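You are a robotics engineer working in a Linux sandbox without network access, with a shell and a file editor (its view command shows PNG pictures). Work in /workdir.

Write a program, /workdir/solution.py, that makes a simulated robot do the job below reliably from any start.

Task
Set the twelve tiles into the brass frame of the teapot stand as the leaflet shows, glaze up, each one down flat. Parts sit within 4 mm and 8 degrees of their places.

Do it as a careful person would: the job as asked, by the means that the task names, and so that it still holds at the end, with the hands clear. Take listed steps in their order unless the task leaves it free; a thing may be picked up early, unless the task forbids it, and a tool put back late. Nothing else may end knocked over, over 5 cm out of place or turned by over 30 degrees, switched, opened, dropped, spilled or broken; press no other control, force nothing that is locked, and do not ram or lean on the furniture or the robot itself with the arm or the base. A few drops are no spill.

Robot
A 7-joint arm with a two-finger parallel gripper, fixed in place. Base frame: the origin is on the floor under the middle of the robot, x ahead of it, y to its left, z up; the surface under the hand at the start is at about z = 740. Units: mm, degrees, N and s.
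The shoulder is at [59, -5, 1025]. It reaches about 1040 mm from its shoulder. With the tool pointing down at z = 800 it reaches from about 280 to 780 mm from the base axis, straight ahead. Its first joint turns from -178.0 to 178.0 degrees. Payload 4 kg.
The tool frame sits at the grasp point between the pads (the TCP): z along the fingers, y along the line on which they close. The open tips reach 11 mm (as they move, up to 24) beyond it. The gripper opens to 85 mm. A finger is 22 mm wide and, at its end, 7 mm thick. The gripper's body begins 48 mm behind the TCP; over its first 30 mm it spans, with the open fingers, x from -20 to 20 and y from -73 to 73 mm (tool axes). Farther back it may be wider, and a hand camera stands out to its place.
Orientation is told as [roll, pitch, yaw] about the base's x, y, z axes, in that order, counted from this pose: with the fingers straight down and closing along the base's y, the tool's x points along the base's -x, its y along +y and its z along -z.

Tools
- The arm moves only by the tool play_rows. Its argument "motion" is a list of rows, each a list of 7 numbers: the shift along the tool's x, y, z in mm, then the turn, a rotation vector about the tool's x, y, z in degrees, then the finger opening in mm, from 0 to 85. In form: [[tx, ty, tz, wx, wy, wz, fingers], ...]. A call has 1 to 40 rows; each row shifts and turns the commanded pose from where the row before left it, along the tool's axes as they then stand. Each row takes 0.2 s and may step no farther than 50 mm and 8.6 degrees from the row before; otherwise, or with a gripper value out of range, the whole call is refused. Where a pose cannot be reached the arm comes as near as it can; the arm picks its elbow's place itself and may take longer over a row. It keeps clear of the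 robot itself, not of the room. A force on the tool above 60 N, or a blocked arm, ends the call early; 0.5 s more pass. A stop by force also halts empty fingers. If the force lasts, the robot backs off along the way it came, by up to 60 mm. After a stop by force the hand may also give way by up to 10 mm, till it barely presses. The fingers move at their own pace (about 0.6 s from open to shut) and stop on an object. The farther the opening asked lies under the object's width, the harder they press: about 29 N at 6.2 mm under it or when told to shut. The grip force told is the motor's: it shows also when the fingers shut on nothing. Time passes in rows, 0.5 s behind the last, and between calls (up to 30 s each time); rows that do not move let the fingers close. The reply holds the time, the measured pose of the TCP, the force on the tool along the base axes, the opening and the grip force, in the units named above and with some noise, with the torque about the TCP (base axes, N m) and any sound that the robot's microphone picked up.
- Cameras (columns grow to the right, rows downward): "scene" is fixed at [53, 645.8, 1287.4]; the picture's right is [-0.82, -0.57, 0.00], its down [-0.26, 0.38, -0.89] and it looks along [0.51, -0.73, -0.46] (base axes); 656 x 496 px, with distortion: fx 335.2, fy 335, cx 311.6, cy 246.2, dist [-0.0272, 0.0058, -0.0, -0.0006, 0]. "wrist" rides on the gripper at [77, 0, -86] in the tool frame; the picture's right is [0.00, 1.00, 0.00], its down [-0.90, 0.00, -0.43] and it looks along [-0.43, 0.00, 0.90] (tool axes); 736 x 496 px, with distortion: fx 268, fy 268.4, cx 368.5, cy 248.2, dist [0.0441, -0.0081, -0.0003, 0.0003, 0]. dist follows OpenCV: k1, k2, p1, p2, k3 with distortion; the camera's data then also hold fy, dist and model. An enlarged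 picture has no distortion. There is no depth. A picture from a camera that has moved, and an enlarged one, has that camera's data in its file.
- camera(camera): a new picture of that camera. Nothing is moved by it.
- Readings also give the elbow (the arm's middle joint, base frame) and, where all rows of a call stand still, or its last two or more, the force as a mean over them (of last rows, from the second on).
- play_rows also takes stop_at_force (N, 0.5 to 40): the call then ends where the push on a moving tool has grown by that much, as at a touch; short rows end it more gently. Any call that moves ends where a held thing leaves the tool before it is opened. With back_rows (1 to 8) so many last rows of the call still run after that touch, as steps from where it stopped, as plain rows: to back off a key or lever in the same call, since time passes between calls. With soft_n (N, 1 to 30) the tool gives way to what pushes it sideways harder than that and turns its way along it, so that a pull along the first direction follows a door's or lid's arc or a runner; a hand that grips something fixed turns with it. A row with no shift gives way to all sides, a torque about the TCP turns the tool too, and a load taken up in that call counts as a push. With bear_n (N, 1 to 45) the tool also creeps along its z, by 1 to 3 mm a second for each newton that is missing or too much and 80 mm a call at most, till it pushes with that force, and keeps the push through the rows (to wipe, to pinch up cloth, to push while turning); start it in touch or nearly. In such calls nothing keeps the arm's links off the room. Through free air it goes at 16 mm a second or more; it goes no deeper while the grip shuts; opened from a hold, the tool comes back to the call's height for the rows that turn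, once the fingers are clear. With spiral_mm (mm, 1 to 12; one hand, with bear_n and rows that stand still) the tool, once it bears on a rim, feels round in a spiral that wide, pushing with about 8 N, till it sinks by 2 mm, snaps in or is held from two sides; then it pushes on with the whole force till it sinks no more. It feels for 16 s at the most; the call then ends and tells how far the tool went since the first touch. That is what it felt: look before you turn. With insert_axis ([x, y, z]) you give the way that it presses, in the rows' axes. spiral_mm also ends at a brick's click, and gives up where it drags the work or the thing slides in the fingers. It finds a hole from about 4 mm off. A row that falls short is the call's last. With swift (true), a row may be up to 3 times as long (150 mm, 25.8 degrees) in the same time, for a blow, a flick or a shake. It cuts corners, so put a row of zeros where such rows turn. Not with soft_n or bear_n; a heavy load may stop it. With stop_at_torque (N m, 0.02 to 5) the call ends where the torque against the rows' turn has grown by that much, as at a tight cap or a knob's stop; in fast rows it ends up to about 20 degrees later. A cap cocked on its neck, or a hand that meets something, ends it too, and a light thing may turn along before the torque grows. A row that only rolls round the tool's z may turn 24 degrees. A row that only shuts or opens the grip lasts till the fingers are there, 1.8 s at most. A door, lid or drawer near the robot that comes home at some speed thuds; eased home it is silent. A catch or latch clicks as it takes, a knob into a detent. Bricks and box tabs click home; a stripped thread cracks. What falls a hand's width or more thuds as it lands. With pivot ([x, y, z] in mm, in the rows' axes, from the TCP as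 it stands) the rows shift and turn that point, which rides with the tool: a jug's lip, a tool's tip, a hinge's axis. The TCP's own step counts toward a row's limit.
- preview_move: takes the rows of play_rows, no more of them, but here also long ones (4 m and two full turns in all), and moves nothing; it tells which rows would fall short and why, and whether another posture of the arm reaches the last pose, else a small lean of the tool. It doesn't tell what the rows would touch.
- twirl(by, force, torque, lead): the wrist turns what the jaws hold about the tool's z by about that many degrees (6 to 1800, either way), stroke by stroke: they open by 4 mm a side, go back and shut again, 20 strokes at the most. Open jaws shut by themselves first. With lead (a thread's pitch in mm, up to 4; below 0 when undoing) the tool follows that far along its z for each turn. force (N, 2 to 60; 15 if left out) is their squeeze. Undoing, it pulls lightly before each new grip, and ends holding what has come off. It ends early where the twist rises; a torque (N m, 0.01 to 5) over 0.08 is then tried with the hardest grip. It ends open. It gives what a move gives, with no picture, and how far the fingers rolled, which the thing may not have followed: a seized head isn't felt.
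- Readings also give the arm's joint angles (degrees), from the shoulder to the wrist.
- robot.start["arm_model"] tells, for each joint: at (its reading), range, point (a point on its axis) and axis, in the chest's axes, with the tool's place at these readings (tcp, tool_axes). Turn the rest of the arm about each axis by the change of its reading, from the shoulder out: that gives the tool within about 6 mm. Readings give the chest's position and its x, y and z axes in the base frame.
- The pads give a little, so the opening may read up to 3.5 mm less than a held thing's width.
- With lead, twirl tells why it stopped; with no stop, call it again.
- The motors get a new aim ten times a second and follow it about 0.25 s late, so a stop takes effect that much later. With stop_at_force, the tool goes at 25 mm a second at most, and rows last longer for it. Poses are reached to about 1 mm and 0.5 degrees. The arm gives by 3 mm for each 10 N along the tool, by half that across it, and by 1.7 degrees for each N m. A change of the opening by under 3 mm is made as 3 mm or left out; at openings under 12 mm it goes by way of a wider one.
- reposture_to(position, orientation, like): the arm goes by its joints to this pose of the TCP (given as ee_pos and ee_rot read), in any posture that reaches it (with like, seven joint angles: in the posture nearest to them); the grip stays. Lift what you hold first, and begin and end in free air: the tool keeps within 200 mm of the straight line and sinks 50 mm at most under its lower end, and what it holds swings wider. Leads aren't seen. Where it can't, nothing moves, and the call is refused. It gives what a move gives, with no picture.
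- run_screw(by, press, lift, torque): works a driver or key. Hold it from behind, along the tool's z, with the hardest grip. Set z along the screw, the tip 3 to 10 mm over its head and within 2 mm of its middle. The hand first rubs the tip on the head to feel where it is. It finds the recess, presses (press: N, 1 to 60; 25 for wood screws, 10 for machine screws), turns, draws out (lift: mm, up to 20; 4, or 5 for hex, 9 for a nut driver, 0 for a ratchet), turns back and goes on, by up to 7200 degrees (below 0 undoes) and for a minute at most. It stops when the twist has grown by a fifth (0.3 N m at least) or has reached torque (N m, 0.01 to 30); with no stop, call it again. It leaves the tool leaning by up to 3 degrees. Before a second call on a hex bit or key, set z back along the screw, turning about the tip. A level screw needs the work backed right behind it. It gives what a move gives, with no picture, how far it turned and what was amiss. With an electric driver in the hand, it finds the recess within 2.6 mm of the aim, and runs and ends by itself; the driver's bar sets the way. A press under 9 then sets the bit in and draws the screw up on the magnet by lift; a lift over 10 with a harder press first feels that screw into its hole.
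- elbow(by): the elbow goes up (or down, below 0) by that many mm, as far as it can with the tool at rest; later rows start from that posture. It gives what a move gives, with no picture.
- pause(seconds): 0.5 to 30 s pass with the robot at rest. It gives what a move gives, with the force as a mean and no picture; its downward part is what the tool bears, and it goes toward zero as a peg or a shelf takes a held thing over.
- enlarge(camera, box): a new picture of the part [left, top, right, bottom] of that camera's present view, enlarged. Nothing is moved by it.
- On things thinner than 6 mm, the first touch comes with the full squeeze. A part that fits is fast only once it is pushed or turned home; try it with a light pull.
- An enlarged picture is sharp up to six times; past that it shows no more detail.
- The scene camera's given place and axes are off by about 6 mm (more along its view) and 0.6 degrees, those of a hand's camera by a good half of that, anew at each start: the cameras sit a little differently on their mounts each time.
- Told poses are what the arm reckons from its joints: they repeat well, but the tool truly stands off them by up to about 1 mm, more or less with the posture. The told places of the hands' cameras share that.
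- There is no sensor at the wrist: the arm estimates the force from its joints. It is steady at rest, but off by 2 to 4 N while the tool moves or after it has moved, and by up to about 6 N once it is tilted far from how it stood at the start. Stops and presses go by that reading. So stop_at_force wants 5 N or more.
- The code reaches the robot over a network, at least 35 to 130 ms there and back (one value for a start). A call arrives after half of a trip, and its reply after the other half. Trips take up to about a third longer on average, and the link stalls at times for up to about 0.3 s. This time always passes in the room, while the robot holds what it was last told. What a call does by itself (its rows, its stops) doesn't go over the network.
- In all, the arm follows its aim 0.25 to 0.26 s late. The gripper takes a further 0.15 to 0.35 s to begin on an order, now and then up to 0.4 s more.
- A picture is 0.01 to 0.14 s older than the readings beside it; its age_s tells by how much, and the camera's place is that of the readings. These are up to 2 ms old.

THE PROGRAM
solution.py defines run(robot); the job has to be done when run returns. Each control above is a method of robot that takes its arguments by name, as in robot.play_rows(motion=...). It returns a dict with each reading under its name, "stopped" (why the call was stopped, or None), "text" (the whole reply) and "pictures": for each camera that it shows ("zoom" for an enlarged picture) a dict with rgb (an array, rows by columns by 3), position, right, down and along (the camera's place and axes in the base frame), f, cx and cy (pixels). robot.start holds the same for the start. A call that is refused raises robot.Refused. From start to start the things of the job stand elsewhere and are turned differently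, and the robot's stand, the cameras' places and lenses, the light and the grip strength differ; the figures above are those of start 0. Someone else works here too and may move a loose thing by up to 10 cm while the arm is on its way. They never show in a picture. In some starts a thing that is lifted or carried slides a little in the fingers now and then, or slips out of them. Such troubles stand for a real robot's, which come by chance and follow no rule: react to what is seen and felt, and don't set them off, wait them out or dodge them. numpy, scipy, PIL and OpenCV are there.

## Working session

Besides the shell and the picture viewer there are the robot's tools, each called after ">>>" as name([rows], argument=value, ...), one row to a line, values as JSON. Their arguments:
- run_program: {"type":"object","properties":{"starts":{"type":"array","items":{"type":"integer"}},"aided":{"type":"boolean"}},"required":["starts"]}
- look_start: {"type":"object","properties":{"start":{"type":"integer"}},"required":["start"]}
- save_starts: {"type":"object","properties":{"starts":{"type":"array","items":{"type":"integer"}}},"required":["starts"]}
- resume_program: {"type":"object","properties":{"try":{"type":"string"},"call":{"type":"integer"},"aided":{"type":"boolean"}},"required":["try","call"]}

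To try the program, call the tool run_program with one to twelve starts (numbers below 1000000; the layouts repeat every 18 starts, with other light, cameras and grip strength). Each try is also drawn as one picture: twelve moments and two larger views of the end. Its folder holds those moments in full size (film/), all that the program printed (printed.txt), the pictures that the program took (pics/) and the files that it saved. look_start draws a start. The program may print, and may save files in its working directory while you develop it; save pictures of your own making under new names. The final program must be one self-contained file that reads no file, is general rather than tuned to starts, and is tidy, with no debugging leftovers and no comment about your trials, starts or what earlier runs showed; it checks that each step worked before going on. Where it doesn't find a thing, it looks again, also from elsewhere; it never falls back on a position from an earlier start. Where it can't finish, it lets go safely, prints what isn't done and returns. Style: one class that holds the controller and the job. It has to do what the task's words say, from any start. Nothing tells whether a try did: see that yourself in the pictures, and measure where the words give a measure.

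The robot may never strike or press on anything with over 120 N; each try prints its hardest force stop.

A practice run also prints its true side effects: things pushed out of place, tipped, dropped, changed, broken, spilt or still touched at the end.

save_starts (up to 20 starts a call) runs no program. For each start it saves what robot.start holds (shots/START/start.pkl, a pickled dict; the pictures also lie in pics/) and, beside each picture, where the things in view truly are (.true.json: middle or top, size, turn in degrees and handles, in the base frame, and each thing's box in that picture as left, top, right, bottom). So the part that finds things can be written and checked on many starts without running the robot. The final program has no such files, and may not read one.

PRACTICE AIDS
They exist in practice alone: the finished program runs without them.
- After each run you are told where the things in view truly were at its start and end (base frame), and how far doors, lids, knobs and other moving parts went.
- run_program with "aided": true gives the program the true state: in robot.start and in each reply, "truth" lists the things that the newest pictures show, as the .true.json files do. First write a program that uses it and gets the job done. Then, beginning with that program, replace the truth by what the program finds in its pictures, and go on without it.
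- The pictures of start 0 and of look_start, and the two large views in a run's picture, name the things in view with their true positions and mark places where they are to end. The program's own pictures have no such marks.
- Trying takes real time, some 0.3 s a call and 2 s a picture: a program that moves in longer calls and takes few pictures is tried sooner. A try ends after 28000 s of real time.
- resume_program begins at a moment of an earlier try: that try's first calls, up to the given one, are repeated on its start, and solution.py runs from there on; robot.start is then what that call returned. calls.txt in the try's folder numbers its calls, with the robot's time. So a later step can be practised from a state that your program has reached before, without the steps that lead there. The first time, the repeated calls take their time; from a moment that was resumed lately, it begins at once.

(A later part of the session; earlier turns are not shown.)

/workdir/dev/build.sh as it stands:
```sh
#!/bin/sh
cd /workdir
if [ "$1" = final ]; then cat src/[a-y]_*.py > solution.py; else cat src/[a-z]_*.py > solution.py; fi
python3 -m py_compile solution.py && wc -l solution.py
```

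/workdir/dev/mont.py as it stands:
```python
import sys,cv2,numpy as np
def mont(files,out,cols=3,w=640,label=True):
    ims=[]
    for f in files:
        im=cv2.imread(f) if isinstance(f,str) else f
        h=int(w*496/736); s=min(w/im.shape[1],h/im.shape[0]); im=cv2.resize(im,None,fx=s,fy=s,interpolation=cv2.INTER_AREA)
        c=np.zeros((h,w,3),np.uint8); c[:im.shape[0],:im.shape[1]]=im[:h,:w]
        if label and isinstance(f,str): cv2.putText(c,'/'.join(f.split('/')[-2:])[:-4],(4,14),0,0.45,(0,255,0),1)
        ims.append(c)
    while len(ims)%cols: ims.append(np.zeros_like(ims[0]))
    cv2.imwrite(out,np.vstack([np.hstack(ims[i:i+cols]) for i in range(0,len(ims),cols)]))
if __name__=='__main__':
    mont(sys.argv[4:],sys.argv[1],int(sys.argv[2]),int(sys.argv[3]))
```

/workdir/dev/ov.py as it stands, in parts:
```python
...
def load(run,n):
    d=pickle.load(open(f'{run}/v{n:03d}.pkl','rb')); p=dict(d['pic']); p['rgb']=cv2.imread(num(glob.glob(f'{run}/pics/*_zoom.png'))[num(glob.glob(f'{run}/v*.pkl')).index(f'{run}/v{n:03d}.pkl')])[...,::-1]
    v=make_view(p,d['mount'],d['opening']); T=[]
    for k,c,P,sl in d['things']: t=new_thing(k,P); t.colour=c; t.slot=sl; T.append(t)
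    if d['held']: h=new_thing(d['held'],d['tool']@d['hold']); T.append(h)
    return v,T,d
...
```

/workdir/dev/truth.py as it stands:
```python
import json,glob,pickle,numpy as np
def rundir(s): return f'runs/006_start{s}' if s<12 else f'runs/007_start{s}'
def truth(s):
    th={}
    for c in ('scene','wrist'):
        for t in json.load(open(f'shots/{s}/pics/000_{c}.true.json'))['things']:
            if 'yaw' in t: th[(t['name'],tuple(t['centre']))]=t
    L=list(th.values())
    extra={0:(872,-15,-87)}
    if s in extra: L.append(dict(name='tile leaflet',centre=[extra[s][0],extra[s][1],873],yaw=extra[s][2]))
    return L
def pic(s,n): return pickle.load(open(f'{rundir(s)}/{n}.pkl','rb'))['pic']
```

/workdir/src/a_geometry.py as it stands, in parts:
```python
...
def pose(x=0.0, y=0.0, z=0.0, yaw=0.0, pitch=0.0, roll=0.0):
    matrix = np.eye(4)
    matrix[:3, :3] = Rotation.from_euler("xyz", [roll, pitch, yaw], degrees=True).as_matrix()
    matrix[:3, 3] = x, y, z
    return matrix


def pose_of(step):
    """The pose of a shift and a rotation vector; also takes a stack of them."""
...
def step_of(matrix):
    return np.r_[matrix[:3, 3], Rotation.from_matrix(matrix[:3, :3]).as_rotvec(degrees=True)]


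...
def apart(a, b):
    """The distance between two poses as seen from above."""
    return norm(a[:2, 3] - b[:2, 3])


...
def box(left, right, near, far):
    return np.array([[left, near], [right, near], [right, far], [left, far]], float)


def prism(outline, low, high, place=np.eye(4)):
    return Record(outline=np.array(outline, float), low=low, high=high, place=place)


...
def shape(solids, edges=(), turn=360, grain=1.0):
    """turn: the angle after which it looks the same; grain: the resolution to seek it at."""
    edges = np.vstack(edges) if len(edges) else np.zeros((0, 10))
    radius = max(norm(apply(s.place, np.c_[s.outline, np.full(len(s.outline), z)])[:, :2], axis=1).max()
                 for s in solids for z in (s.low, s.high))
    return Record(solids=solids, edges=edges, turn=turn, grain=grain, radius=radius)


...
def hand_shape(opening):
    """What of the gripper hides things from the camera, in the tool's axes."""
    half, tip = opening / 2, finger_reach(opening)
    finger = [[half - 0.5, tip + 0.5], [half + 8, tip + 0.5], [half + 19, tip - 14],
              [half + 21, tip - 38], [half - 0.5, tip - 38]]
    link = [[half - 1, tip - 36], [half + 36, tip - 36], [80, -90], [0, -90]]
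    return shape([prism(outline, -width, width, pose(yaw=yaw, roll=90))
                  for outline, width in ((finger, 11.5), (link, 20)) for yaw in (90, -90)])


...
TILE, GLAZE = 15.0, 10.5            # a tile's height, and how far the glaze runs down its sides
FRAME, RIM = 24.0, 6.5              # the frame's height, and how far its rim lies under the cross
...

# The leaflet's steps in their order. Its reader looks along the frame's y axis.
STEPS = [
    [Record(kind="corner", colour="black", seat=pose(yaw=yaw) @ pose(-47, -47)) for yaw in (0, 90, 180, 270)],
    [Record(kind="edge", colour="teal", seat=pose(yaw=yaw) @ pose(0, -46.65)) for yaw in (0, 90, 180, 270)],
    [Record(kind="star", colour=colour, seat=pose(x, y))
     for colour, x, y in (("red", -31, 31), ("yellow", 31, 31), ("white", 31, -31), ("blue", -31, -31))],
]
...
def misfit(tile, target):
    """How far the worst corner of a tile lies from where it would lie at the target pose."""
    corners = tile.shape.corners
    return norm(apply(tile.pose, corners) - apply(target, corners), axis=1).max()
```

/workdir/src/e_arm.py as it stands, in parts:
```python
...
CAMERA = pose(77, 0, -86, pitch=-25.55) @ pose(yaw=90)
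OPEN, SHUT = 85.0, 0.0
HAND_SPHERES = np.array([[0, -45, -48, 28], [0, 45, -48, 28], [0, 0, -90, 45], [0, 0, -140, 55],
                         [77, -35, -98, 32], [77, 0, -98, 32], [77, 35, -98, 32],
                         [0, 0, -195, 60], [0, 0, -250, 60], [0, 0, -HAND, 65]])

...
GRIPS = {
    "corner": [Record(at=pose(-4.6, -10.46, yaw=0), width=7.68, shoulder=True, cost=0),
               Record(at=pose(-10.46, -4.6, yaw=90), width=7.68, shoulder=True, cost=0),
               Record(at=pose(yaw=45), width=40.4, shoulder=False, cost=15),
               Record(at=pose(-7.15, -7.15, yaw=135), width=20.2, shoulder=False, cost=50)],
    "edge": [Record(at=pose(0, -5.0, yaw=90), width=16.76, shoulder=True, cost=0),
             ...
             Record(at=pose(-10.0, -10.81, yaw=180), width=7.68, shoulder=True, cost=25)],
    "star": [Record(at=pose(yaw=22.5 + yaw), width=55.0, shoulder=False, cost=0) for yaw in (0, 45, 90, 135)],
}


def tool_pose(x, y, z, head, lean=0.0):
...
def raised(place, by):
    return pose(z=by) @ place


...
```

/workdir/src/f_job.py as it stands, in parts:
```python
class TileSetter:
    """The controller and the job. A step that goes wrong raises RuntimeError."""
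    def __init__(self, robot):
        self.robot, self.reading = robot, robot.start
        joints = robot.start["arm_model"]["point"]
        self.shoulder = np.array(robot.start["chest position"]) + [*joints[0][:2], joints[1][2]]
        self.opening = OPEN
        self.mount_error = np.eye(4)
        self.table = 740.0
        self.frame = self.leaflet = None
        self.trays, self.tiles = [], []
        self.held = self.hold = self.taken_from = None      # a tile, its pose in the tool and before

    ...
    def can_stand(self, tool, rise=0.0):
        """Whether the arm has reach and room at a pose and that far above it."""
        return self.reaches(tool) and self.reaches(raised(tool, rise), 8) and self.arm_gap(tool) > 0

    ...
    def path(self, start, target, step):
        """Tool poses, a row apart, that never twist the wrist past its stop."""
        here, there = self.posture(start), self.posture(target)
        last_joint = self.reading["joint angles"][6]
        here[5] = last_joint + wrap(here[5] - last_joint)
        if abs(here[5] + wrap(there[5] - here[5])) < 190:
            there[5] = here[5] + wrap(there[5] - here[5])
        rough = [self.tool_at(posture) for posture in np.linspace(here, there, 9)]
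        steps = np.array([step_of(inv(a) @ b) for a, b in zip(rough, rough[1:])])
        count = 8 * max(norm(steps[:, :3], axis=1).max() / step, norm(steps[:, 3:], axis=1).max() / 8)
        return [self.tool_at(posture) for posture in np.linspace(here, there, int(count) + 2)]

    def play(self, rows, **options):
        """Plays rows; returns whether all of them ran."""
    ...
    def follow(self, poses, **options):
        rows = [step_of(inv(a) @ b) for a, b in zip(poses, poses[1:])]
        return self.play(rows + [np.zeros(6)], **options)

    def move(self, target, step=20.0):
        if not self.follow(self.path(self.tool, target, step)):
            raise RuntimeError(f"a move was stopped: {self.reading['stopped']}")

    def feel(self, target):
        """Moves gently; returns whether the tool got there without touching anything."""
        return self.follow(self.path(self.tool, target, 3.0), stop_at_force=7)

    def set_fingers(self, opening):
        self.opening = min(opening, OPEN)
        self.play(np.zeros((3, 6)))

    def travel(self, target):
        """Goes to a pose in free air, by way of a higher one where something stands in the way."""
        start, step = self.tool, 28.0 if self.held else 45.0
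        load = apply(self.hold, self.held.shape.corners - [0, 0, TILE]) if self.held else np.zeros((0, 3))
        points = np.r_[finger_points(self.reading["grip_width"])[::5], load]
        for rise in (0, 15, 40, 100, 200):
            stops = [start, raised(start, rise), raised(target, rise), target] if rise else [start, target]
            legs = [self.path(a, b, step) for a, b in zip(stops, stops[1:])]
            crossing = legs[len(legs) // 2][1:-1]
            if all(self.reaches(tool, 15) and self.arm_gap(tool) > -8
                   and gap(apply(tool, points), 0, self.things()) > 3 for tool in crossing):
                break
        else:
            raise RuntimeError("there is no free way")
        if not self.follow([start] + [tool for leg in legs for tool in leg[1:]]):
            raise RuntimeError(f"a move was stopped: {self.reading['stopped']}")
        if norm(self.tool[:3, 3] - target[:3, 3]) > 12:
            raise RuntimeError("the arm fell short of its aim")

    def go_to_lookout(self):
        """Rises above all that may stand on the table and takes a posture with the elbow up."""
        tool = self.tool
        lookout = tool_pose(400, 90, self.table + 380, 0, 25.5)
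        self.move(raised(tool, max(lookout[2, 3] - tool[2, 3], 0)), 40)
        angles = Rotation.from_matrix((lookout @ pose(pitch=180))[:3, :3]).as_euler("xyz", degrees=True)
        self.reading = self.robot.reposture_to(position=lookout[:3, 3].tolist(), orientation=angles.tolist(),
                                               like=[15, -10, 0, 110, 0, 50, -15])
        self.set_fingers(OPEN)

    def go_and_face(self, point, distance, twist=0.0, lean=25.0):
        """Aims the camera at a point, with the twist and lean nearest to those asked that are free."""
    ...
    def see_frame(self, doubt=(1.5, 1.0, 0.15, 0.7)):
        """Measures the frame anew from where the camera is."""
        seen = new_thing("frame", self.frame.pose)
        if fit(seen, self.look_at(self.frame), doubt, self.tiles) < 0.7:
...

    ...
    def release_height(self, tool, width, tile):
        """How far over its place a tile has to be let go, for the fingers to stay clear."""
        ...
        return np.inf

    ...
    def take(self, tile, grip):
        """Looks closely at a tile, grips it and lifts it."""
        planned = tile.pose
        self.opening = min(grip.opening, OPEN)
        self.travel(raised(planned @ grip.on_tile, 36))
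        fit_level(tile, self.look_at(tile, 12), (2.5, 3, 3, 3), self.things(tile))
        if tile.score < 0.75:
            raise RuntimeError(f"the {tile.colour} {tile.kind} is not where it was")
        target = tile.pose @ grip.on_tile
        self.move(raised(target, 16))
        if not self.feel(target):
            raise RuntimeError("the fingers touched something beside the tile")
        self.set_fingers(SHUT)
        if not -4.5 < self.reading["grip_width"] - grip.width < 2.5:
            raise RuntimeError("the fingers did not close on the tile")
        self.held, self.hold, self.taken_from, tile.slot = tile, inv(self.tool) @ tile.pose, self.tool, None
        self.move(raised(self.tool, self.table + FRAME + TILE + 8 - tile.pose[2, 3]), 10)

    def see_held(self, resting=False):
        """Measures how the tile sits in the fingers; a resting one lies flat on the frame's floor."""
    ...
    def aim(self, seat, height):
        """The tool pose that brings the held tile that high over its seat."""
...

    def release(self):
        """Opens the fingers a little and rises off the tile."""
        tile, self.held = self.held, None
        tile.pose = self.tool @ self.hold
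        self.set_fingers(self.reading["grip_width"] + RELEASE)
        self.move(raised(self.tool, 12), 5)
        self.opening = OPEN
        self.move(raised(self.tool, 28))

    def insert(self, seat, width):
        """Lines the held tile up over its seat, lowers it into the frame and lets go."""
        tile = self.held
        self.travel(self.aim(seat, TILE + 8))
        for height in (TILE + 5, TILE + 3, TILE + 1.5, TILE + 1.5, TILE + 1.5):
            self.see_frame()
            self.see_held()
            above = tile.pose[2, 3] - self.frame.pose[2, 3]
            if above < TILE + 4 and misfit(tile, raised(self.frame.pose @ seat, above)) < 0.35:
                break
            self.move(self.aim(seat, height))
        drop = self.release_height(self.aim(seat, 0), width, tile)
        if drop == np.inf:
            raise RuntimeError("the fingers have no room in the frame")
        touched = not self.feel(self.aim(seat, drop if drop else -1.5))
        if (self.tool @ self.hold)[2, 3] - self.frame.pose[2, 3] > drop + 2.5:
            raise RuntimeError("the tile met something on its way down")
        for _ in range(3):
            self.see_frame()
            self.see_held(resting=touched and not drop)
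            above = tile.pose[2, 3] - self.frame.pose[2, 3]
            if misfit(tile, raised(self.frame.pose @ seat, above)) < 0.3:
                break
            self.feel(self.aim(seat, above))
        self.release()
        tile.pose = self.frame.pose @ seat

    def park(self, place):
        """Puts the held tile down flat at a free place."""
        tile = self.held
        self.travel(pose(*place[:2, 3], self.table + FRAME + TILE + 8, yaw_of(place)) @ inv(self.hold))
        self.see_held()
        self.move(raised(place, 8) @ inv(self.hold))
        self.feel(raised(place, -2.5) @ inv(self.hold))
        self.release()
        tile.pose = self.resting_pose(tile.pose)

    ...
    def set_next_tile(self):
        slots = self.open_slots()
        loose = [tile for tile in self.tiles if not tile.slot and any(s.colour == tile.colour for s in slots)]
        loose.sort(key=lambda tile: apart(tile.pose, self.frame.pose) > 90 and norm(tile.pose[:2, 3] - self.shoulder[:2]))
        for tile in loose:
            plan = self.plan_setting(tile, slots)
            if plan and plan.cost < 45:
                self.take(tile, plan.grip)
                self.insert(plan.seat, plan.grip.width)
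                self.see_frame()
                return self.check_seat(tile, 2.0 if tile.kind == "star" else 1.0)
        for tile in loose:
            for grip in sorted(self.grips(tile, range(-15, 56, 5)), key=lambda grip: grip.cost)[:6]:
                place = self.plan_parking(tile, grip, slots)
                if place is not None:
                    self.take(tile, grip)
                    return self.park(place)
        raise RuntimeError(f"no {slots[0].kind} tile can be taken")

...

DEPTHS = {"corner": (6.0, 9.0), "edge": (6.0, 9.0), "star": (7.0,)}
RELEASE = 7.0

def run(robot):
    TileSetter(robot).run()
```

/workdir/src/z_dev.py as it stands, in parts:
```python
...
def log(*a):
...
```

```bash
cd /workdir && cat > dev/x1.py <<'EOF'
from lib import *
rec=pickle.load(open(sys.argv[1]+'/rec.pkl','rb'))
print(rec[0][5])
cmd=rec[0][2].copy(); q0=np.array(rec[0][3])
for tag,rows,T,q,f,_ in rec:
    for r in rows: cmd=cmd@pose_of(r)
    print(tag.ljust(8), step_of(inv(rec[0][2])@cmd)[:3], 'err', step_of(inv(cmd)@T), np.array(q)-q0)
EOF
python3 dev/x1.py runs/009_start0
```

```text
time: 14.7
ee_pos: [599.4, 0.4, 851.0]
ee_rot: [0.3, -0.3, -140.0]
force: [0.3, 1.4, -1.6]
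mean force: [0.29, 1.39, -1.58]
torque: [-0.24, -0.03, 0.0]
grip_width: 85.1
finger_force: 0.1
joint angles: [-6.4, 42.5, -11.3, 82.4, 9.6, 56.0, 32.6]
elbow: [341.0, -36.9, 1336.0]
joints allow a turn about the tool's z of: [260.0, -180.0]
chest position: [0.1, -0.1, 1024.8]
chest axes: [[1.0, 0.0, 0.0], [0.0, 1.0, 0.0], [0.0, 0.0, 1.0]]
zero     [0. 0. 0.] err [ 0.  0.  0. -0. -0. -0.] [0. 0. 0. 0. 0. 0. 0.]
zero     [0. 0. 0.] err [-0.08 -0.06  0.1  -0.   -0.   -0.  ] [0. 0. 0. 0. 0. 0. 0.]
s0       [ 0.3 -0.   0. ] err [-0.38 -0.06  0.1  -0.   -0.   -0.  ] [0. 0. 0. 0. 0. 0. 0.]
s0       [ 0.6 -0.   0. ] err [ 0.04  0.01  0.1  -0.   -0.   -0.  ] [ 0.1  0.1  0.  -0.2  0.   0.1  0. ]
s0       [0.9 0.  0. ] err [-0.18  0.08 -0.   -0.   -0.   -0.  ] [ 0.1  0.1  0.  -0.2  0.   0.1  0. ]
s0       [1.2 0.  0. ] err [-0.56  0.01 -0.   -0.   -0.   -0.  ] [ 0.1  0.1  0.  -0.2  0.   0.1  0. ]
s0       [1.5 0.  0. ] err [ 0.22  0.13 -0.01 -0.   -0.   -0.  ] [ 0.2  0.2  0.  -0.4  0.   0.2 -0.1]
s0       [1.8 0.  0. ] err [-0.01  0.2  -0.21 -0.   -0.   -0.  ] [ 0.2  0.2  0.  -0.4  0.   0.2 -0.1]
s0       [2.1 0.  0. ] err [-0.31  0.2  -0.11 -0.   -0.   -0.  ] [ 0.2  0.2  0.  -0.4  0.   0.2 -0.1]
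s0       [2.4 0.  0. ] err [ 0.28  0.55  0.19 -0.   -0.   -0.  ] [ 0.3  0.3  0.  -0.6  0.   0.3 -0.1]
s0       [2.1 0.  0. ] err [ 0.57  0.55  0.09 -0.   -0.   -0.  ] [ 0.2  0.3  0.  -0.6  0.   0.3 -0.1]
s0       [1.8 0.  0. ] err [-0.15  0.21 -0.21 -0.   -0.   -0.  ] [ 0.2  0.2  0.  -0.4  0.   0.2 -0.1]
s0       [1.5 0.  0. ] err [ 0.15  0.21 -0.21 -0.   -0.   -0.  ] [ 0.2  0.2  0.  -0.4  0.   0.2 -0.1]
s0       [1.2 0.  0. ] err [ 0.45  0.21 -0.11 -0.   -0.   -0.  ] [ 0.2  0.2  0.  -0.4  0.   0.2 -0.1]
s0       [0.9 0.  0. ] err [-0.39  0.17 -0.2  -0.   -0.   -0.  ] [ 0.1  0.1  0.  -0.2  0.   0.1  0. ]
s0       [ 0.6 -0.   0. ] err [-0.09  0.17 -0.2  -0.   -0.   -0.  ] [ 0.1  0.1  0.  -0.2  0.   0.1  0. ]
s0       [ 0.3 -0.   0. ] err [ 0.27  0.09 -0.2  -0.   -0.   -0.  ] [ 0.1  0.1  0.  -0.2  0.   0.1  0. ]
s0       [0. 0. 0.] err [ 0.51  0.17 -0.2  -0.   -0.   -0.  ] [ 0.1  0.1  0.  -0.2  0.   0.1  0. ]
s0       [-0.3 -0.   0. ] err [-0.18  0.26 -0.3  -0.   -0.   -0.  ] [0. 0. 0. 0. 0. 0. 0.]
s0       [-0.6  0.   0. ] err [ 0.19  0.18 -0.2  -0.   -0.   -0.  ] [0. 0. 0. 0. 0. 0. 0.]
s0       [-0.9  0.  -0. ] err [ 0.49  0.18 -0.2  -0.   -0.   -0.  ] [0. 0. 0. 0. 0. 0. 0.]
s0       [-1.2  0.  -0. ] err [-0.29  0.84 -0.09 -0.   -0.   -0.  ] [-0.2  0.   0.   0.1  0.   0.   0.2]
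s0       [-0.9  0.  -0. ] err [-0.59  0.84 -0.09 -0.   -0.   -0.  ] [-0.1  0.   0.   0.1  0.   0.   0.2]
s0       [-0.6  0.   0. ] err [ 0.14  1.18  0.11 -0.   -0.   -0.  ] [-0.1  0.1  0.  -0.1  0.   0.1  0.1]
s0       [-0.3 -0.   0. ] err [-0.15  1.32  0.01 -0.   -0.   -0.  ] [-0.1  0.1  0.  -0.1  0.   0.1  0.1]
s0       [0. 0. 0.] err [-0.45  1.32  0.01 -0.   -0.   -0.  ] [-0.1  0.1  0.  -0.1  0.   0.1  0.1]
s1       [0.  0.3 0. ] err [-0.53  0.95  0.01 -0.   -0.   -0.  ] [-0.1  0.1  0.  -0.1  0.   0.1  0.1]
s1       [-0.   0.6  0. ] err [-0.53  0.65  0.01 -0.   -0.   -0.  ] [-0.1  0.1  0.  -0.1  0.   0.1  0.1]
s1       [-0.   0.9  0. ] err [-0.53  0.35  0.01 -0.   -0.   -0.  ] [-0.1  0.1  0.  -0.1  0.   0.1  0.1]
s1       [-0.   1.2  0. ] err [ 0.09  0.56  1.01  0.1  -0.   -0.  ] [-0.1  0.3  0.  -0.3  0.   0.1  0.2]
s1       [-0.   1.5  0. ] err [ 0.09  0.26  0.71 -0.   -0.   -0.  ] [-0.1  0.2  0.  -0.3  0.   0.1  0.2]
s1       [-0.   1.8  0. ] err [ 0.03  0.96  0.61 -0.   -0.   -0.  ] [-0.1  0.3  0.  -0.4  0.   0.2  0.3]
s1       [-0.   2.1  0. ] err [ 0.1   0.59  0.61 -0.   -0.   -0.  ] [-0.1  0.3  0.  -0.4  0.   0.2  0.2]
s1       [-0.   2.4  0. ] err [ 0.1   0.29  0.61 -0.   -0.   -0.  ] [-0.1  0.3  0.  -0.4  0.   0.2  0.3]
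s1       [-0.   2.1  0. ] err [ 0.1   0.59  0.61 -0.   -0.   -0.  ] [-0.1  0.3  0.  -0.4  0.   0.2  0.3]
s1       [-0.   1.8  0. ] err [ 0.1   0.89  0.61 -0.   -0.   -0.  ] [-0.1  0.3  0.  -0.4  0.   0.2  0.2]
s1       [-0.   1.5  0. ] err [ 0.23  0.25  0.81 -0.   -0.   -0.  ] [ 0.   0.2  0.  -0.3  0.   0.1  0.2]
s1       [-0.   1.2  0. ] err [ 0.24  0.69  0.81 -0.   -0.   -0.  ] [-0.1  0.2  0.  -0.3  0.   0.1  0.2]
s1       [-0.   0.9  0. ] err [ 0.24  0.99  0.81 -0.   -0.   -0.  ] [-0.1  0.2  0.  -0.3  0.   0.1  0.2]
s1       [-0.   0.6  0. ] err [ 0.24  1.29  0.81 -0.   -0.   -0.  ] [-0.1  0.2  0.  -0.3  0.   0.1  0.2]
s1       [0.  0.3 0. ] err [ 0.15  0.61  0.5  -0.   -0.   -0.  ] [ 0.   0.2  0.  -0.1  0.   0.1  0.1]
s1       [0. 0. 0.] err [ 0.15  0.91  0.6  -0.   -0.   -0.  ] [ 0.   0.2  0.  -0.2  0.   0.1  0.1]
s1       [ 0.  -0.3  0. ] err [ 0.15  1.21  0.6  -0.   -0.   -0.  ] [ 0.   0.2  0.  -0.2  0.   0.1  0.1]
s1       [ 0.  -0.6  0. ] err [ 0.18  0.23  0.3  -0.   -0.   -0.  ] [0.1 0.1 0.  0.  0.  0.  0. ]
s1       [ 0.  -0.9  0. ] err [ 0.12  0.6   0.4  -0.   -0.   -0.  ] [0.1 0.1 0.  0.  0.  0.  0. ]
s1       [ 0.  -1.2 -0. ] err [ 0.12  0.9   0.4  -0.   -0.   -0.  ] [0.1 0.1 0.  0.  0.  0.  0. ]
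s1       [ 0.  -0.9  0. ] err [ 0.12  0.6   0.4  -0.   -0.   -0.  ] [0.1 0.1 0.  0.  0.  0.  0. ]
s1       [ 0.  -0.6  0. ] err [ 0.12  0.3   0.4  -0.   -0.   -0.  ] [0.1 0.1 0.  0.  0.  0.  0. ]
s1       [ 0.  -0.3  0. ] err [ 0.12  0.    0.4  -0.   -0.   -0.  ] [0.1 0.1 0.  0.  0.  0.  0. ]
s1       [0. 0. 0.] err [ 0.13  0.62  0.6  -0.   -0.   -0.  ] [ 0.   0.2  0.  -0.2  0.   0.1  0.1]
outback  [0. 0. 0.] err [ 0.04  0.42  0.5  -0.   -0.   -0.  ] [ 0.   0.1  0.  -0.1  0.   0.   0. ]
outback  [0. 0. 0.] err [-0.18  0.37  0.5  -0.   -0.   -0.  ] [ 0.   0.1  0.  -0.1  0.   0.   0.1]
outback  [0. 0. 0.] err [-0.01  0.64  0.6  -0.   -0.   -0.  ] [ 0.   0.2  0.1 -0.1  0.   0.   0.1]
outback  [0. 0. 0.] err [ 0.11  0.49  0.1  -0.    0.1   0.  ] [ 0.   0.1  0.1 -0.1  0.   0.1  0.1]
outback  [0. 0. 0.] err [-0.25  0.45 -0.6  -0.   -0.   -0.  ] [ 0.   0.   0.1 -0.1  0.   0.1  0.1]
outback  [0. 0. 0.] err [-0.02  0.64 -0.2  -0.   -0.   -0.  ] [ 0.   0.1  0.1 -0.1  0.   0.1  0.1]
outback  [0. 0. 0.] err [-0.17  0.51 -0.1  -0.    0.1   0.  ] [0.  0.1 0.1 0.  0.  0.  0.1]
outback  [0. 0. 0.] err [-0.04  0.36 -0.2  -0.   -0.   -0.  ] [ 0.1  0.1  0.1 -0.1  0.   0.1  0.1]
updown   [0. 0. 0.] err [-0.02  0.49  1.    0.1  -0.   -0.  ] [ 0.1  0.2  0.1 -0.1  0.   0.   0.1]
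updown   [0. 0. 0.] err [ 0.21  0.69  0.7  -0.   -0.   -0.  ] [ 0.1  0.2  0.1 -0.2  0.   0.1  0.1]
updown   [0. 0. 0.] err [ 0.19  0.55  0.5  -0.   -0.   -0.  ] [ 0.1  0.1  0.1 -0.2  0.   0.1  0.1]
updown   [0. 0. 0.] err [-0.1   0.43  0.5  -0.   -0.   -0.  ] [ 0.1  0.1  0.1 -0.1  0.   0.1  0.1]
updown   [0. 0. 0.] err [-0.04  0.35  0.7  -0.   -0.   -0.  ] [ 0.1  0.1  0.1 -0.1  0.   0.   0.1]
updown   [0. 0. 0.] err [-0.41  0.17  0.7  -0.   -0.   -0.  ] [0.1 0.1 0.1 0.  0.  0.  0.1]
updown   [0. 0. 0.] err [ 0.1   0.34  0.7  -0.   -0.   -0.  ] [ 0.1  0.1  0.1 -0.1  0.   0.   0.1]
updown   [0. 0. 0.] err [ 0.18  0.41  1.   -0.   -0.   -0.  ] [ 0.1  0.2  0.1 -0.1  0.   0.   0.1]
down     [0. 0. 3.] err [ 0.5   0.65 -0.1  -0.   -0.   -0.  ] [ 0.1  0.4  0.2  0.   0.  -0.3  0. ]
down     [0. 0. 6.] err [-0.54  0.65  0.81  0.1  -0.   -0.  ] [ 0.1  0.6  0.2  0.3  0.1 -0.8  0.1]
down     [0. 0. 9.] err [-0.17  0.68  0.8   0.1  -0.   -0.  ] [ 0.1  0.9  0.3  0.4  0.1 -1.2  0. ]
down     [ 0.  0. 12.] err [ 0.07  0.86  0.2  -0.   -0.   -0.  ] [ 0.1  1.1  0.3  0.5  0.2 -1.5  0. ]
up       [0. 0. 9.] err [-0.16  0.82  0.21 -0.   -0.   -0.  ] [ 0.1  0.8  0.2  0.4  0.1 -1.1  0. ]
up       [0. 0. 6.] err [-0.39  0.78  0.81 -0.   -0.   -0.  ] [ 0.1  0.6  0.2  0.3  0.1 -0.8  0.1]
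up       [0. 0. 3.] err [ 0.65  0.78  0.3  -0.    0.1   0.  ] [ 0.1  0.4  0.2 -0.1  0.  -0.3  0.1]
up       [0. 0. 0.] err [-0.02  0.64 -0.2  -0.   -0.   -0.  ] [ 0.1  0.1  0.1 -0.1 -0.1  0.1  0.1]
downF    [0. 0. 3.] err [-0.06  0.7   0.3  -0.   -0.   -0.  ] [ 0.1  0.4  0.2  0.   0.  -0.3  0.1]
downF    [0. 0. 6.] err [-0.05  0.68  0.1  -0.   -0.   -0.  ] [ 0.1  0.6  0.2  0.2  0.1 -0.7  0. ]
downF    [0. 0. 9.] err [ 0.25  0.64  0.5  -0.   -0.   -0.  ] [ 0.1  0.9  0.3  0.3  0.1 -1.1  0. ]
downF    [ 0.  0. 12.] err [ 0.22  0.84  0.7  -0.   -0.   -0.  ] [ 0.2  1.1  0.3  0.5  0.2 -1.5  0. ]
tiny     [ 0.01  0.   12.  ] err [ 0.28  0.91  0.5  -0.   -0.   -0.  ] [ 0.2  1.1  0.3  0.5  0.2 -1.5  0. ]
tiny     [ 0.02  0.   12.  ] err [ 0.27  0.91  0.6  -0.   -0.   -0.  ] [ 0.2  1.1  0.3  0.5  0.2 -1.5  0. ]
tiny     [ 0.03  0.   12.  ] err [ 0.26  0.91  0.5  -0.   -0.   -0.  ] [ 0.2  1.1  0.3  0.5  0.2 -1.5  0. ]
tiny     [ 0.04  0.   12.  ] err [ 0.25  0.91  0.6  -0.   -0.   -0.  ] [ 0.2  1.1  0.3  0.5  0.2 -1.5  0. ]
tiny     [ 0.05  0.   12.  ] err [ 0.24  0.91  0.5  -0.   -0.   -0.  ] [ 0.2  1.1  0.3  0.5  0.2 -1.5  0. ]
tiny     [ 0.06  0.   12.  ] err [ 0.23  0.91  0.6  -0.   -0.   -0.  ] [ 0.2  1.1  0.3  0.5  0.2 -1.5  0. ]
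slow     [ 1.06  0.   12.  ] err [ 0.09  0.98  0.4  -0.   -0.   -0.  ] [ 0.2  1.2  0.3  0.3  0.1 -1.4 -0.1]
slow     [ 0.06  0.   12.  ] err [ 0.08  0.78  0.3  -0.   -0.   -0.  ] [ 0.1  1.1  0.3  0.5  0.2 -1.5  0. ]
slow     [ 1.06  0.   12.  ] err [-0.05  0.99  0.3  -0.   -0.   -0.  ] [ 0.2  1.2  0.3  0.3  0.1 -1.4 -0.1]
slow     [ 0.06  0.   12.  ] err [ 0.28  0.69  0.1  -0.   -0.   -0.  ] [ 0.1  1.1  0.3  0.5  0.2 -1.5  0. ]
slow     [ 1.06  0.   12.  ] err [-0.05  0.99  0.3  -0.   -0.   -0.  ] [ 0.2  1.2  0.3  0.3  0.1 -1.4 -0.1]
slow     [ 0.06  0.   12.  ] err [ 0.01  0.86  0.3  -0.   -0.   -0.  ] [ 0.1  1.1  0.3  0.5  0.2 -1.5  0. ]
```

```bash
cd /workdir
python3 - <<'EOF'
import re
def sub(path, old, new):
    s=open(path).read(); assert s.count(old)==1,(path,old,s.count(old)); open(path,'w').write(s.replace(old,new))
A='src/a_geometry.py'; E='src/e_arm.py'; J='src/f_job.py'
sub(A,'''    return shape([prism(outline, -width, width, pose(yaw=yaw, roll=90))
                  for outline, width in ((finger, 11.5), (link, 20)) for yaw in (90, -90)])''',
'''    solids = [prism(outline, -width, width, pose(yaw=yaw, roll=90))
              for outline, width in ((finger, 11.5), (link, 20)) for yaw in (90, -90)]
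    return shape([*solids, prism(box(-22, 22, -45, 45), -110, -45)])''')
sub(A,'''# The leaflet's steps in their order. Its reader looks along the frame's y axis.''',
'''# The leaflet's steps in their order. Its reader looks along the frame's y axis. The border tiles
# go a little towards the rim, which leaves more room for the stars.''')
sub(A,'pose(-47, -47)','pose(-47.6, -47.6)')
sub(A,'pose(0, -46.65)','pose(0, -47.25)')
sub(A,'''seat=pose(x, y))
     for colour, x, y in (("red", -31, 31), ("yellow", 31, 31), ("white", 31, -31), ("blue", -31, -31))],''',
'''seat=pose(31.3 * x, 31.3 * y))
     for colour, x, y in (("red", -1, 1), ("yellow", 1, 1), ("white", 1, -1), ("blue", -1, -1))],''')
sub(E,'''OPEN, SHUT = 85.0, 0.0
''','''OPEN, SHUT = 85.0, 0.0
RELEASE = 7.0                       # how much the fingers open to let a tile go
HOVER = TILE + 8                    # how high over its seat a tile is carried
''')
sub(E,'''    "corner": [Record(at=pose(-4.6, -10.46, yaw=0), width=7.68, shoulder=True, cost=0),
               Record(at=pose(-10.46, -4.6, yaw=90), width=7.68, shoulder=True, cost=0),
               Record(at=pose(yaw=45), width=40.4, shoulder=False, cost=15),
''','''    "corner": [Record(at=pose(yaw=45), width=40.4, shoulder=False, cost=0),
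               Record(at=pose(-4.6, -10.46, yaw=0), width=7.68, shoulder=True, cost=30),
               Record(at=pose(-10.46, -4.6, yaw=90), width=7.68, shoulder=True, cost=30),
''')
sub(E,'''for yaw in (0, 45, 90, 135)],
}
''','''for yaw in (0, 45, 90, 135)],
}
DEPTHS = {"corner": (5.5, 8.5), "edge": (5.5, 10.5), "star": (7.0,)}
''')
sub(J,'''DEPTHS = {"corner": (6.0, 9.0), "edge": (6.0, 9.0), "star": (7.0,)}
RELEASE = 7.0

''','')
sub(J,'''        self.opening = OPEN
        self.mount_error = np.eye(4)
        self.table''','''        self.aimed, self.opening = self.tool, OPEN          # what the arm and the fingers were last told
        self.mount_error = np.eye(4)
        self.table''')
sub(J,'''        rows = [step_of(inv(a) @ b) for a, b in zip(poses, poses[1:])]
        return self.play(rows + [np.zeros(6)], **options)

    def move(self, target, step=20.0):
        if not self.follow(self.path(self.tool, target, step)):
            raise RuntimeError(f"a move was stopped: {self.reading['stopped']}")

    def feel(self, target):
        """Moves gently; returns whether the tool got there without touching anything."""
        return self.follow(self.path(self.tool, target, 3.0), stop_at_force=7)
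''','''        """Moves through poses; returns whether the tool got to the last.

        Rows count from the commanded pose, which the readings show only within the arm's play.
        """
        rows = [step_of(inv(a) @ b) for a, b in zip([self.aimed, *poses], poses)]
        try:
            return self.play(rows + [np.zeros(6)], **options)
        finally:
            drift = step_of(inv(poses[-1]) @ self.tool)
            trusted = not self.reading["stopped"] and norm(drift) < 3
            self.aimed = poses[-1] @ pose_of(0.4 * drift) if trusted else self.tool

    def move(self, target, step=20.0):
        if not self.follow(self.path(self.aimed, target, step)):
            raise RuntimeError(f"a move was stopped: {self.reading['stopped']}")

    def feel(self, target, force=7):
        """Moves gently; returns whether the tool got there without touching anything."""
        return self.follow(self.path(self.aimed, target, 3.0), stop_at_force=force)

    def settle(self, target):
        """While the tool stands off a pose nearby, comes at it afresh from a little higher."""
        for _ in range(4):
            if apart(self.tool, target) < 0.35 and norm(step_of(inv(target) @ self.tool)[3:]) < 0.5:
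                return
            self.follow([raised(self.aimed, 1), raised(target, 2), target], stop_at_force=7)
''')
sub(J,'''for posture in np.linspace(here, there, int(count) + 2)]''','''for posture in np.linspace(here, there, int(count) + 2)[1:]]''')
sub(J,'start, step = self.tool, 28.0','start, step = self.aimed, 28.0')
sub(J,'legs[len(legs) // 2][1:-1]','legs[len(legs) // 2][:-1]')
sub(J,'self.follow([start] + [tool for leg in legs for tool in leg[1:]])','self.follow(sum(legs, []))')
sub(J,'''        self.set_fingers(OPEN)

    def go_and_face''','''        self.aimed = self.tool
        self.set_fingers(OPEN)

    def go_and_face''')
s=open(J).read()
a=s.index('    def insert(self'); b=s.index('    def park(self')
s=s[:a]+'''    def over_seat(self, seat):
        """How high the held tile is over its seat, and how far it is off it otherwise."""
        self.held.pose = self.tool @ self.hold
        height = self.held.pose[2, 3] - self.frame.pose[2, 3]
        return height, misfit(self.held, raised(self.frame.pose @ seat, height))

    def lower(self, seat, width):
        """Lines the held tile up and lowers it as far as the fingers have room.

        Returns how far that is over the frame's floor, or None if the tile did not get there.
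        """
        self.see_frame()
        self.see_held()
        drop = self.release_height(self.aim(seat, 0), width, self.held)
        if drop == np.inf or not self.can_stand(self.aim(seat, drop)):
            raise RuntimeError("the tile can't be set as it sits in the fingers")
        if self.over_seat(seat)[1] > 4:
            return None
        self.feel(self.aim(seat, TILE + 2))
        self.settle(self.aim(seat, TILE + 2))
        self.feel(self.aim(seat, drop if drop else -2))
        return drop if self.over_seat(seat)[0] < drop + 2 else None

    def insert(self, seat, width):
        """Brings the held tile into its seat and lets go of it."""
        self.travel(self.aim(seat, HOVER))
        for _ in range(5):
            drop = self.lower(seat, width)
            if drop is not None:
                self.see_frame()
                self.see_held(resting=not drop and bool(self.reading["stopped"]))
                height, off = self.over_seat(seat)
                if height < drop + 3 and off < 2.5:
                    self.settle(self.aim(seat, height))
                    return self.release()
            self.move(raised(self.aimed, max(HOVER - self.over_seat(seat)[0], 0)), 10)
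            self.move(self.aim(seat, HOVER))
        raise RuntimeError("the tile does not go into its seat")

'''+s[b:]
s=s.replace('''                self.insert(plan.seat, plan.grip.width)
                self.see_frame()
''','''                self.insert(plan.seat, plan.grip.width)
                tile.pose = self.frame.pose @ plan.seat
                self.see_frame()
''')
s=s.replace('self.table + FRAME + TILE + 8','self.table + FRAME + HOVER')
s=s.replace('''        self.move(raised(self.tool, 12), 5)
        self.opening = OPEN
        self.move(raised(self.tool, 28))''','''        self.move(raised(self.aimed, 12), 5)
        self.opening = OPEN
        self.move(raised(self.aimed, 28))''')
s=s.replace('self.move(raised(self.tool, self.table + FRAME + HOVER - tile.pose[2, 3]), 10)','self.move(raised(self.aimed, self.table + FRAME + HOVER - tile.pose[2, 3]), 10)')
open(J,'w').write(s)
Z='src/z_dev.py'
sub(Z,'''def run(robot):
    _S.me = None''','''_follow = TileSetter.follow
def follow(self, poses, **o):
    r = _follow(self, poses, **o)
    log("      drift", step_of(inv(poses[-1]) @ self.tool))
    return r
TileSetter.follow = follow
def run(robot):
    _S.me = None''')
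EOF
dev/build.sh
```

```text
1147 solution.py
```

>>> run_program(starts=[0], aided=true)

```text
start 0: the program ran to its end; ended at 471 s after 309 calls; force stops 0; side effects: none; picture: runs/010_start0/film.png
truly, at the start (base frame, mm): brass tile frame middle [583.0, -26.0, 752.0], turned -91.0 degrees; black corner tile middle [506.0, 265.0, 751.0], turned -73.0 degrees; teal edge tile middle [589.0, 293.0, 751.0], turned -101.0 degrees; blue star tile middle [668.0, 296.0, 751.0], turned -97.0 degrees; black corner tile middle [535.0, -206.0, 751.0], turned -97.0 degrees; teal edge tile middle [601.0, -210.0, 751.0], turned -107.0 degrees; white star tile middle [680.0, -213.0, 751.0], turned -104.0 degrees; black corner tile middle [526.0, 188.0, 751.0], turned -82.0 degrees; teal edge tile middle [590.0, 192.0, 751.0], turned -81.0 degrees; yellow star tile middle [669.0, 190.0, 751.0], turned -78.0 degrees; black corner tile middle [544.0, -301.0, 751.0], turned 41.0 degrees; teal edge tile middle [594.0, -313.0, 751.0], turned -93.0 degrees; red star tile middle [672.0, -319.0, 751.0], turned -102.0 degrees; brown tile tray middle [610.0, -261.0, 745.0], turned -94.0 degrees
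truly, at the end (base frame, mm): brass tile frame middle [583.0, -26.0, 752.0], turned -91.0 degrees; black corner tile middle [631.0, -74.0, 756.0], turned 89.0 degrees; teal edge tile middle [584.0, 22.0, 756.0], turned 179.0 degrees; blue star tile middle [553.0, 6.0, 756.0], turned -89.0 degrees; black corner tile middle [535.0, -73.0, 756.0], turned 0.0 degrees; teal edge tile middle [584.0, -73.0, 756.0], turned -2.0 degrees; white star tile middle [550.0, -58.0, 756.0], turned -91.0 degrees; black corner tile middle [537.0, 22.0, 756.0], turned -91.0 degrees; teal edge tile middle [631.0, -27.0, 756.0], turned 89.0 degrees; yellow star tile middle [615.0, -57.0, 756.0], turned -90.0 degrees; black corner tile middle [632.0, 21.0, 756.0], turned 179.0 degrees; teal edge tile middle [535.0, -25.0, 756.0], turned -91.0 degrees; red star tile middle [616.0, 5.0, 756.0], turned -45.0 degrees; grey tile tray middle [602.0, 243.0, 745.0], turned -89.0 degrees; tile leaflet middle [872.0, -15.0, 873.0], turned -87.0 degrees
Looking again: no star tile can be taken.
Looking again: no star tile can be taken.
Looking again: no star tile can be taken.
Looking again: no star tile can be taken.
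10 tiles are set.
calls 309 robot 471s real 625s
```

```bash
cd /workdir && grep "TOOK\|CHECK\|TROUBLE\|CAL\|TILES" runs/010*/log.txt | cut -c1-200; grep drift runs/010*/log.txt | python3 -c "
import sys,numpy as np,re
a=np.array([[float(x) for x in re.findall(r'-?\d+\.?\d*',l.split('drift')[1])] for l in sys.stdin])
a=a[np.abs(a).max(1)<3];np.set_printoptions(precision=2,suppress=True);print(len(a),a.mean(0),a.std(0),np.abs(a).max(0))"
```

```text
[23 48s] CAL [-3.03 -1.61 2.28 0.28 0.06 -0.35] 739.7158333394427 (582.88 -26.12 763.72 y-90.9 t0.0)
[33 68s] TILES 12 [('yellow', '(668.34 190.04 759.00 y12.3 t0.0)', 0.96), ('teal', '(589.64 191.47 759.00 y-81.0 t0.0)', 0.96), ('black', '(525.46 187.43 759.00 y-82.0 t0.0)', 0.96), ('black', '(505.6
[39 79s] TOOK black (525.49 187.49 759.00 y-81.9 t0.0) grip 40.4 cost -19 lean 0 hold [-0.61 0.07 16.3 ]
[54 93s] CHECK black True misfit 0.43
[60 102s] TOOK black (534.27 -205.70 759.00 y-97.0 t0.0) grip 40.4 cost -21 lean 0 hold [ 0.1 -0.11 16.8 ]
[73 114s] CHECK black True misfit 0.34
[79 124s] TOOK black (506.07 264.48 759.00 y-72.4 t0.0) grip 40.4 cost -15 lean 0 hold [ 0.27 0.44 16.3 ]
[92 140s] CHECK black True misfit 0.47
[98 149s] TOOK black (543.97 -300.65 759.00 y40.8 t0.0) grip 40.4 cost -19 lean 0 hold [-0.67 -0.19 17.1 ]
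[112 164s] CHECK black True misfit 0.65
[118 176s] TOOK teal (590.34 191.76 759.00 y-80.9 t0.0) grip 16.76 cost -22 lean 0 hold [ 5.81 -0.37 13.49]
[138 201s] CHECK teal True misfit 0.76
[144 214s] TOOK teal (601.12 -210.81 759.00 y-106.5 t0.0) grip 16.76 cost -21 lean 0 hold [ 5.35 -0.48 13.71]
[159 230s] CHECK teal True misfit 0.49
[165 244s] TOOK teal (589.37 292.31 759.00 y-100.5 t0.0) grip 16.76 cost -24 lean 0 hold [ 6.99 0.16 13.4 ]
[180 260s] CHECK teal True misfit 0.57
[186 275s] TOOK teal (593.82 -312.56 759.00 y-93.3 t0.0) grip 16.76 cost -23 lean 0 hold [ 6.49 0.14 13.6 ]
[206 298s] CHECK teal True misfit 0.82
[212 321s] TOOK yellow (669.13 189.83 759.00 y12.4 t0.0) grip 55.0 cost -25 lean 0 hold [-0.57 -0.31 12.4 ]
[228 337s] CHECK yellow False misfit 2.09
[234 355s] TOOK white (680.12 -213.48 759.01 y31.0 t0.0) grip 55.0 cost -25 lean 0 hold [-0.16 0.08 12.89]
[247 366s] CHECK white False misfit 2.17
[253 383s] TOOK blue (667.96 295.53 758.99 y38.3 t0.0) grip 55.0 cost -25 lean 0 hold [-0.4 -0.56 13.71]
[266 396s] CHECK blue True misfit 1.49
[272 412s] TOOK red (671.86 -319.02 758.99 y32.8 t0.0) grip 55.0 cost -26 lean 0 hold [ 0.26 -0.65 12.71]
[287 426s] CHECK red True misfit 1.78
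[294 440s] TILES 12 [('white', '(550.10 -58.67 763.72 y-1.3 t0.0)', 0.95), ('yellow', '(615.05 -57.39 763.72 y0.3 t0.0)', 0.93)]
[301 454s] TILES 12 [('white', '(550.05 -58.40 763.72 y-1.3 t0.0)', 0.95), ('yellow', '(614.94 -57.13 763.72 y0.3 t0.0)', 0.93)]
[308 467s] TILES 12 [('white', '(550.07 -58.43 763.72 y-1.2 t0.0)', 0.95), ('yellow', '(614.95 -57.16 763.72 y0.3 t0.0)', 0.93)]
174 [-0.03  0.04  0.02 -0.01  0.    0.01] [0.46 0.42 0.59 0.13 0.13 0.13] [1.47 1.5  2.37 0.34 0.5  0.36]
```

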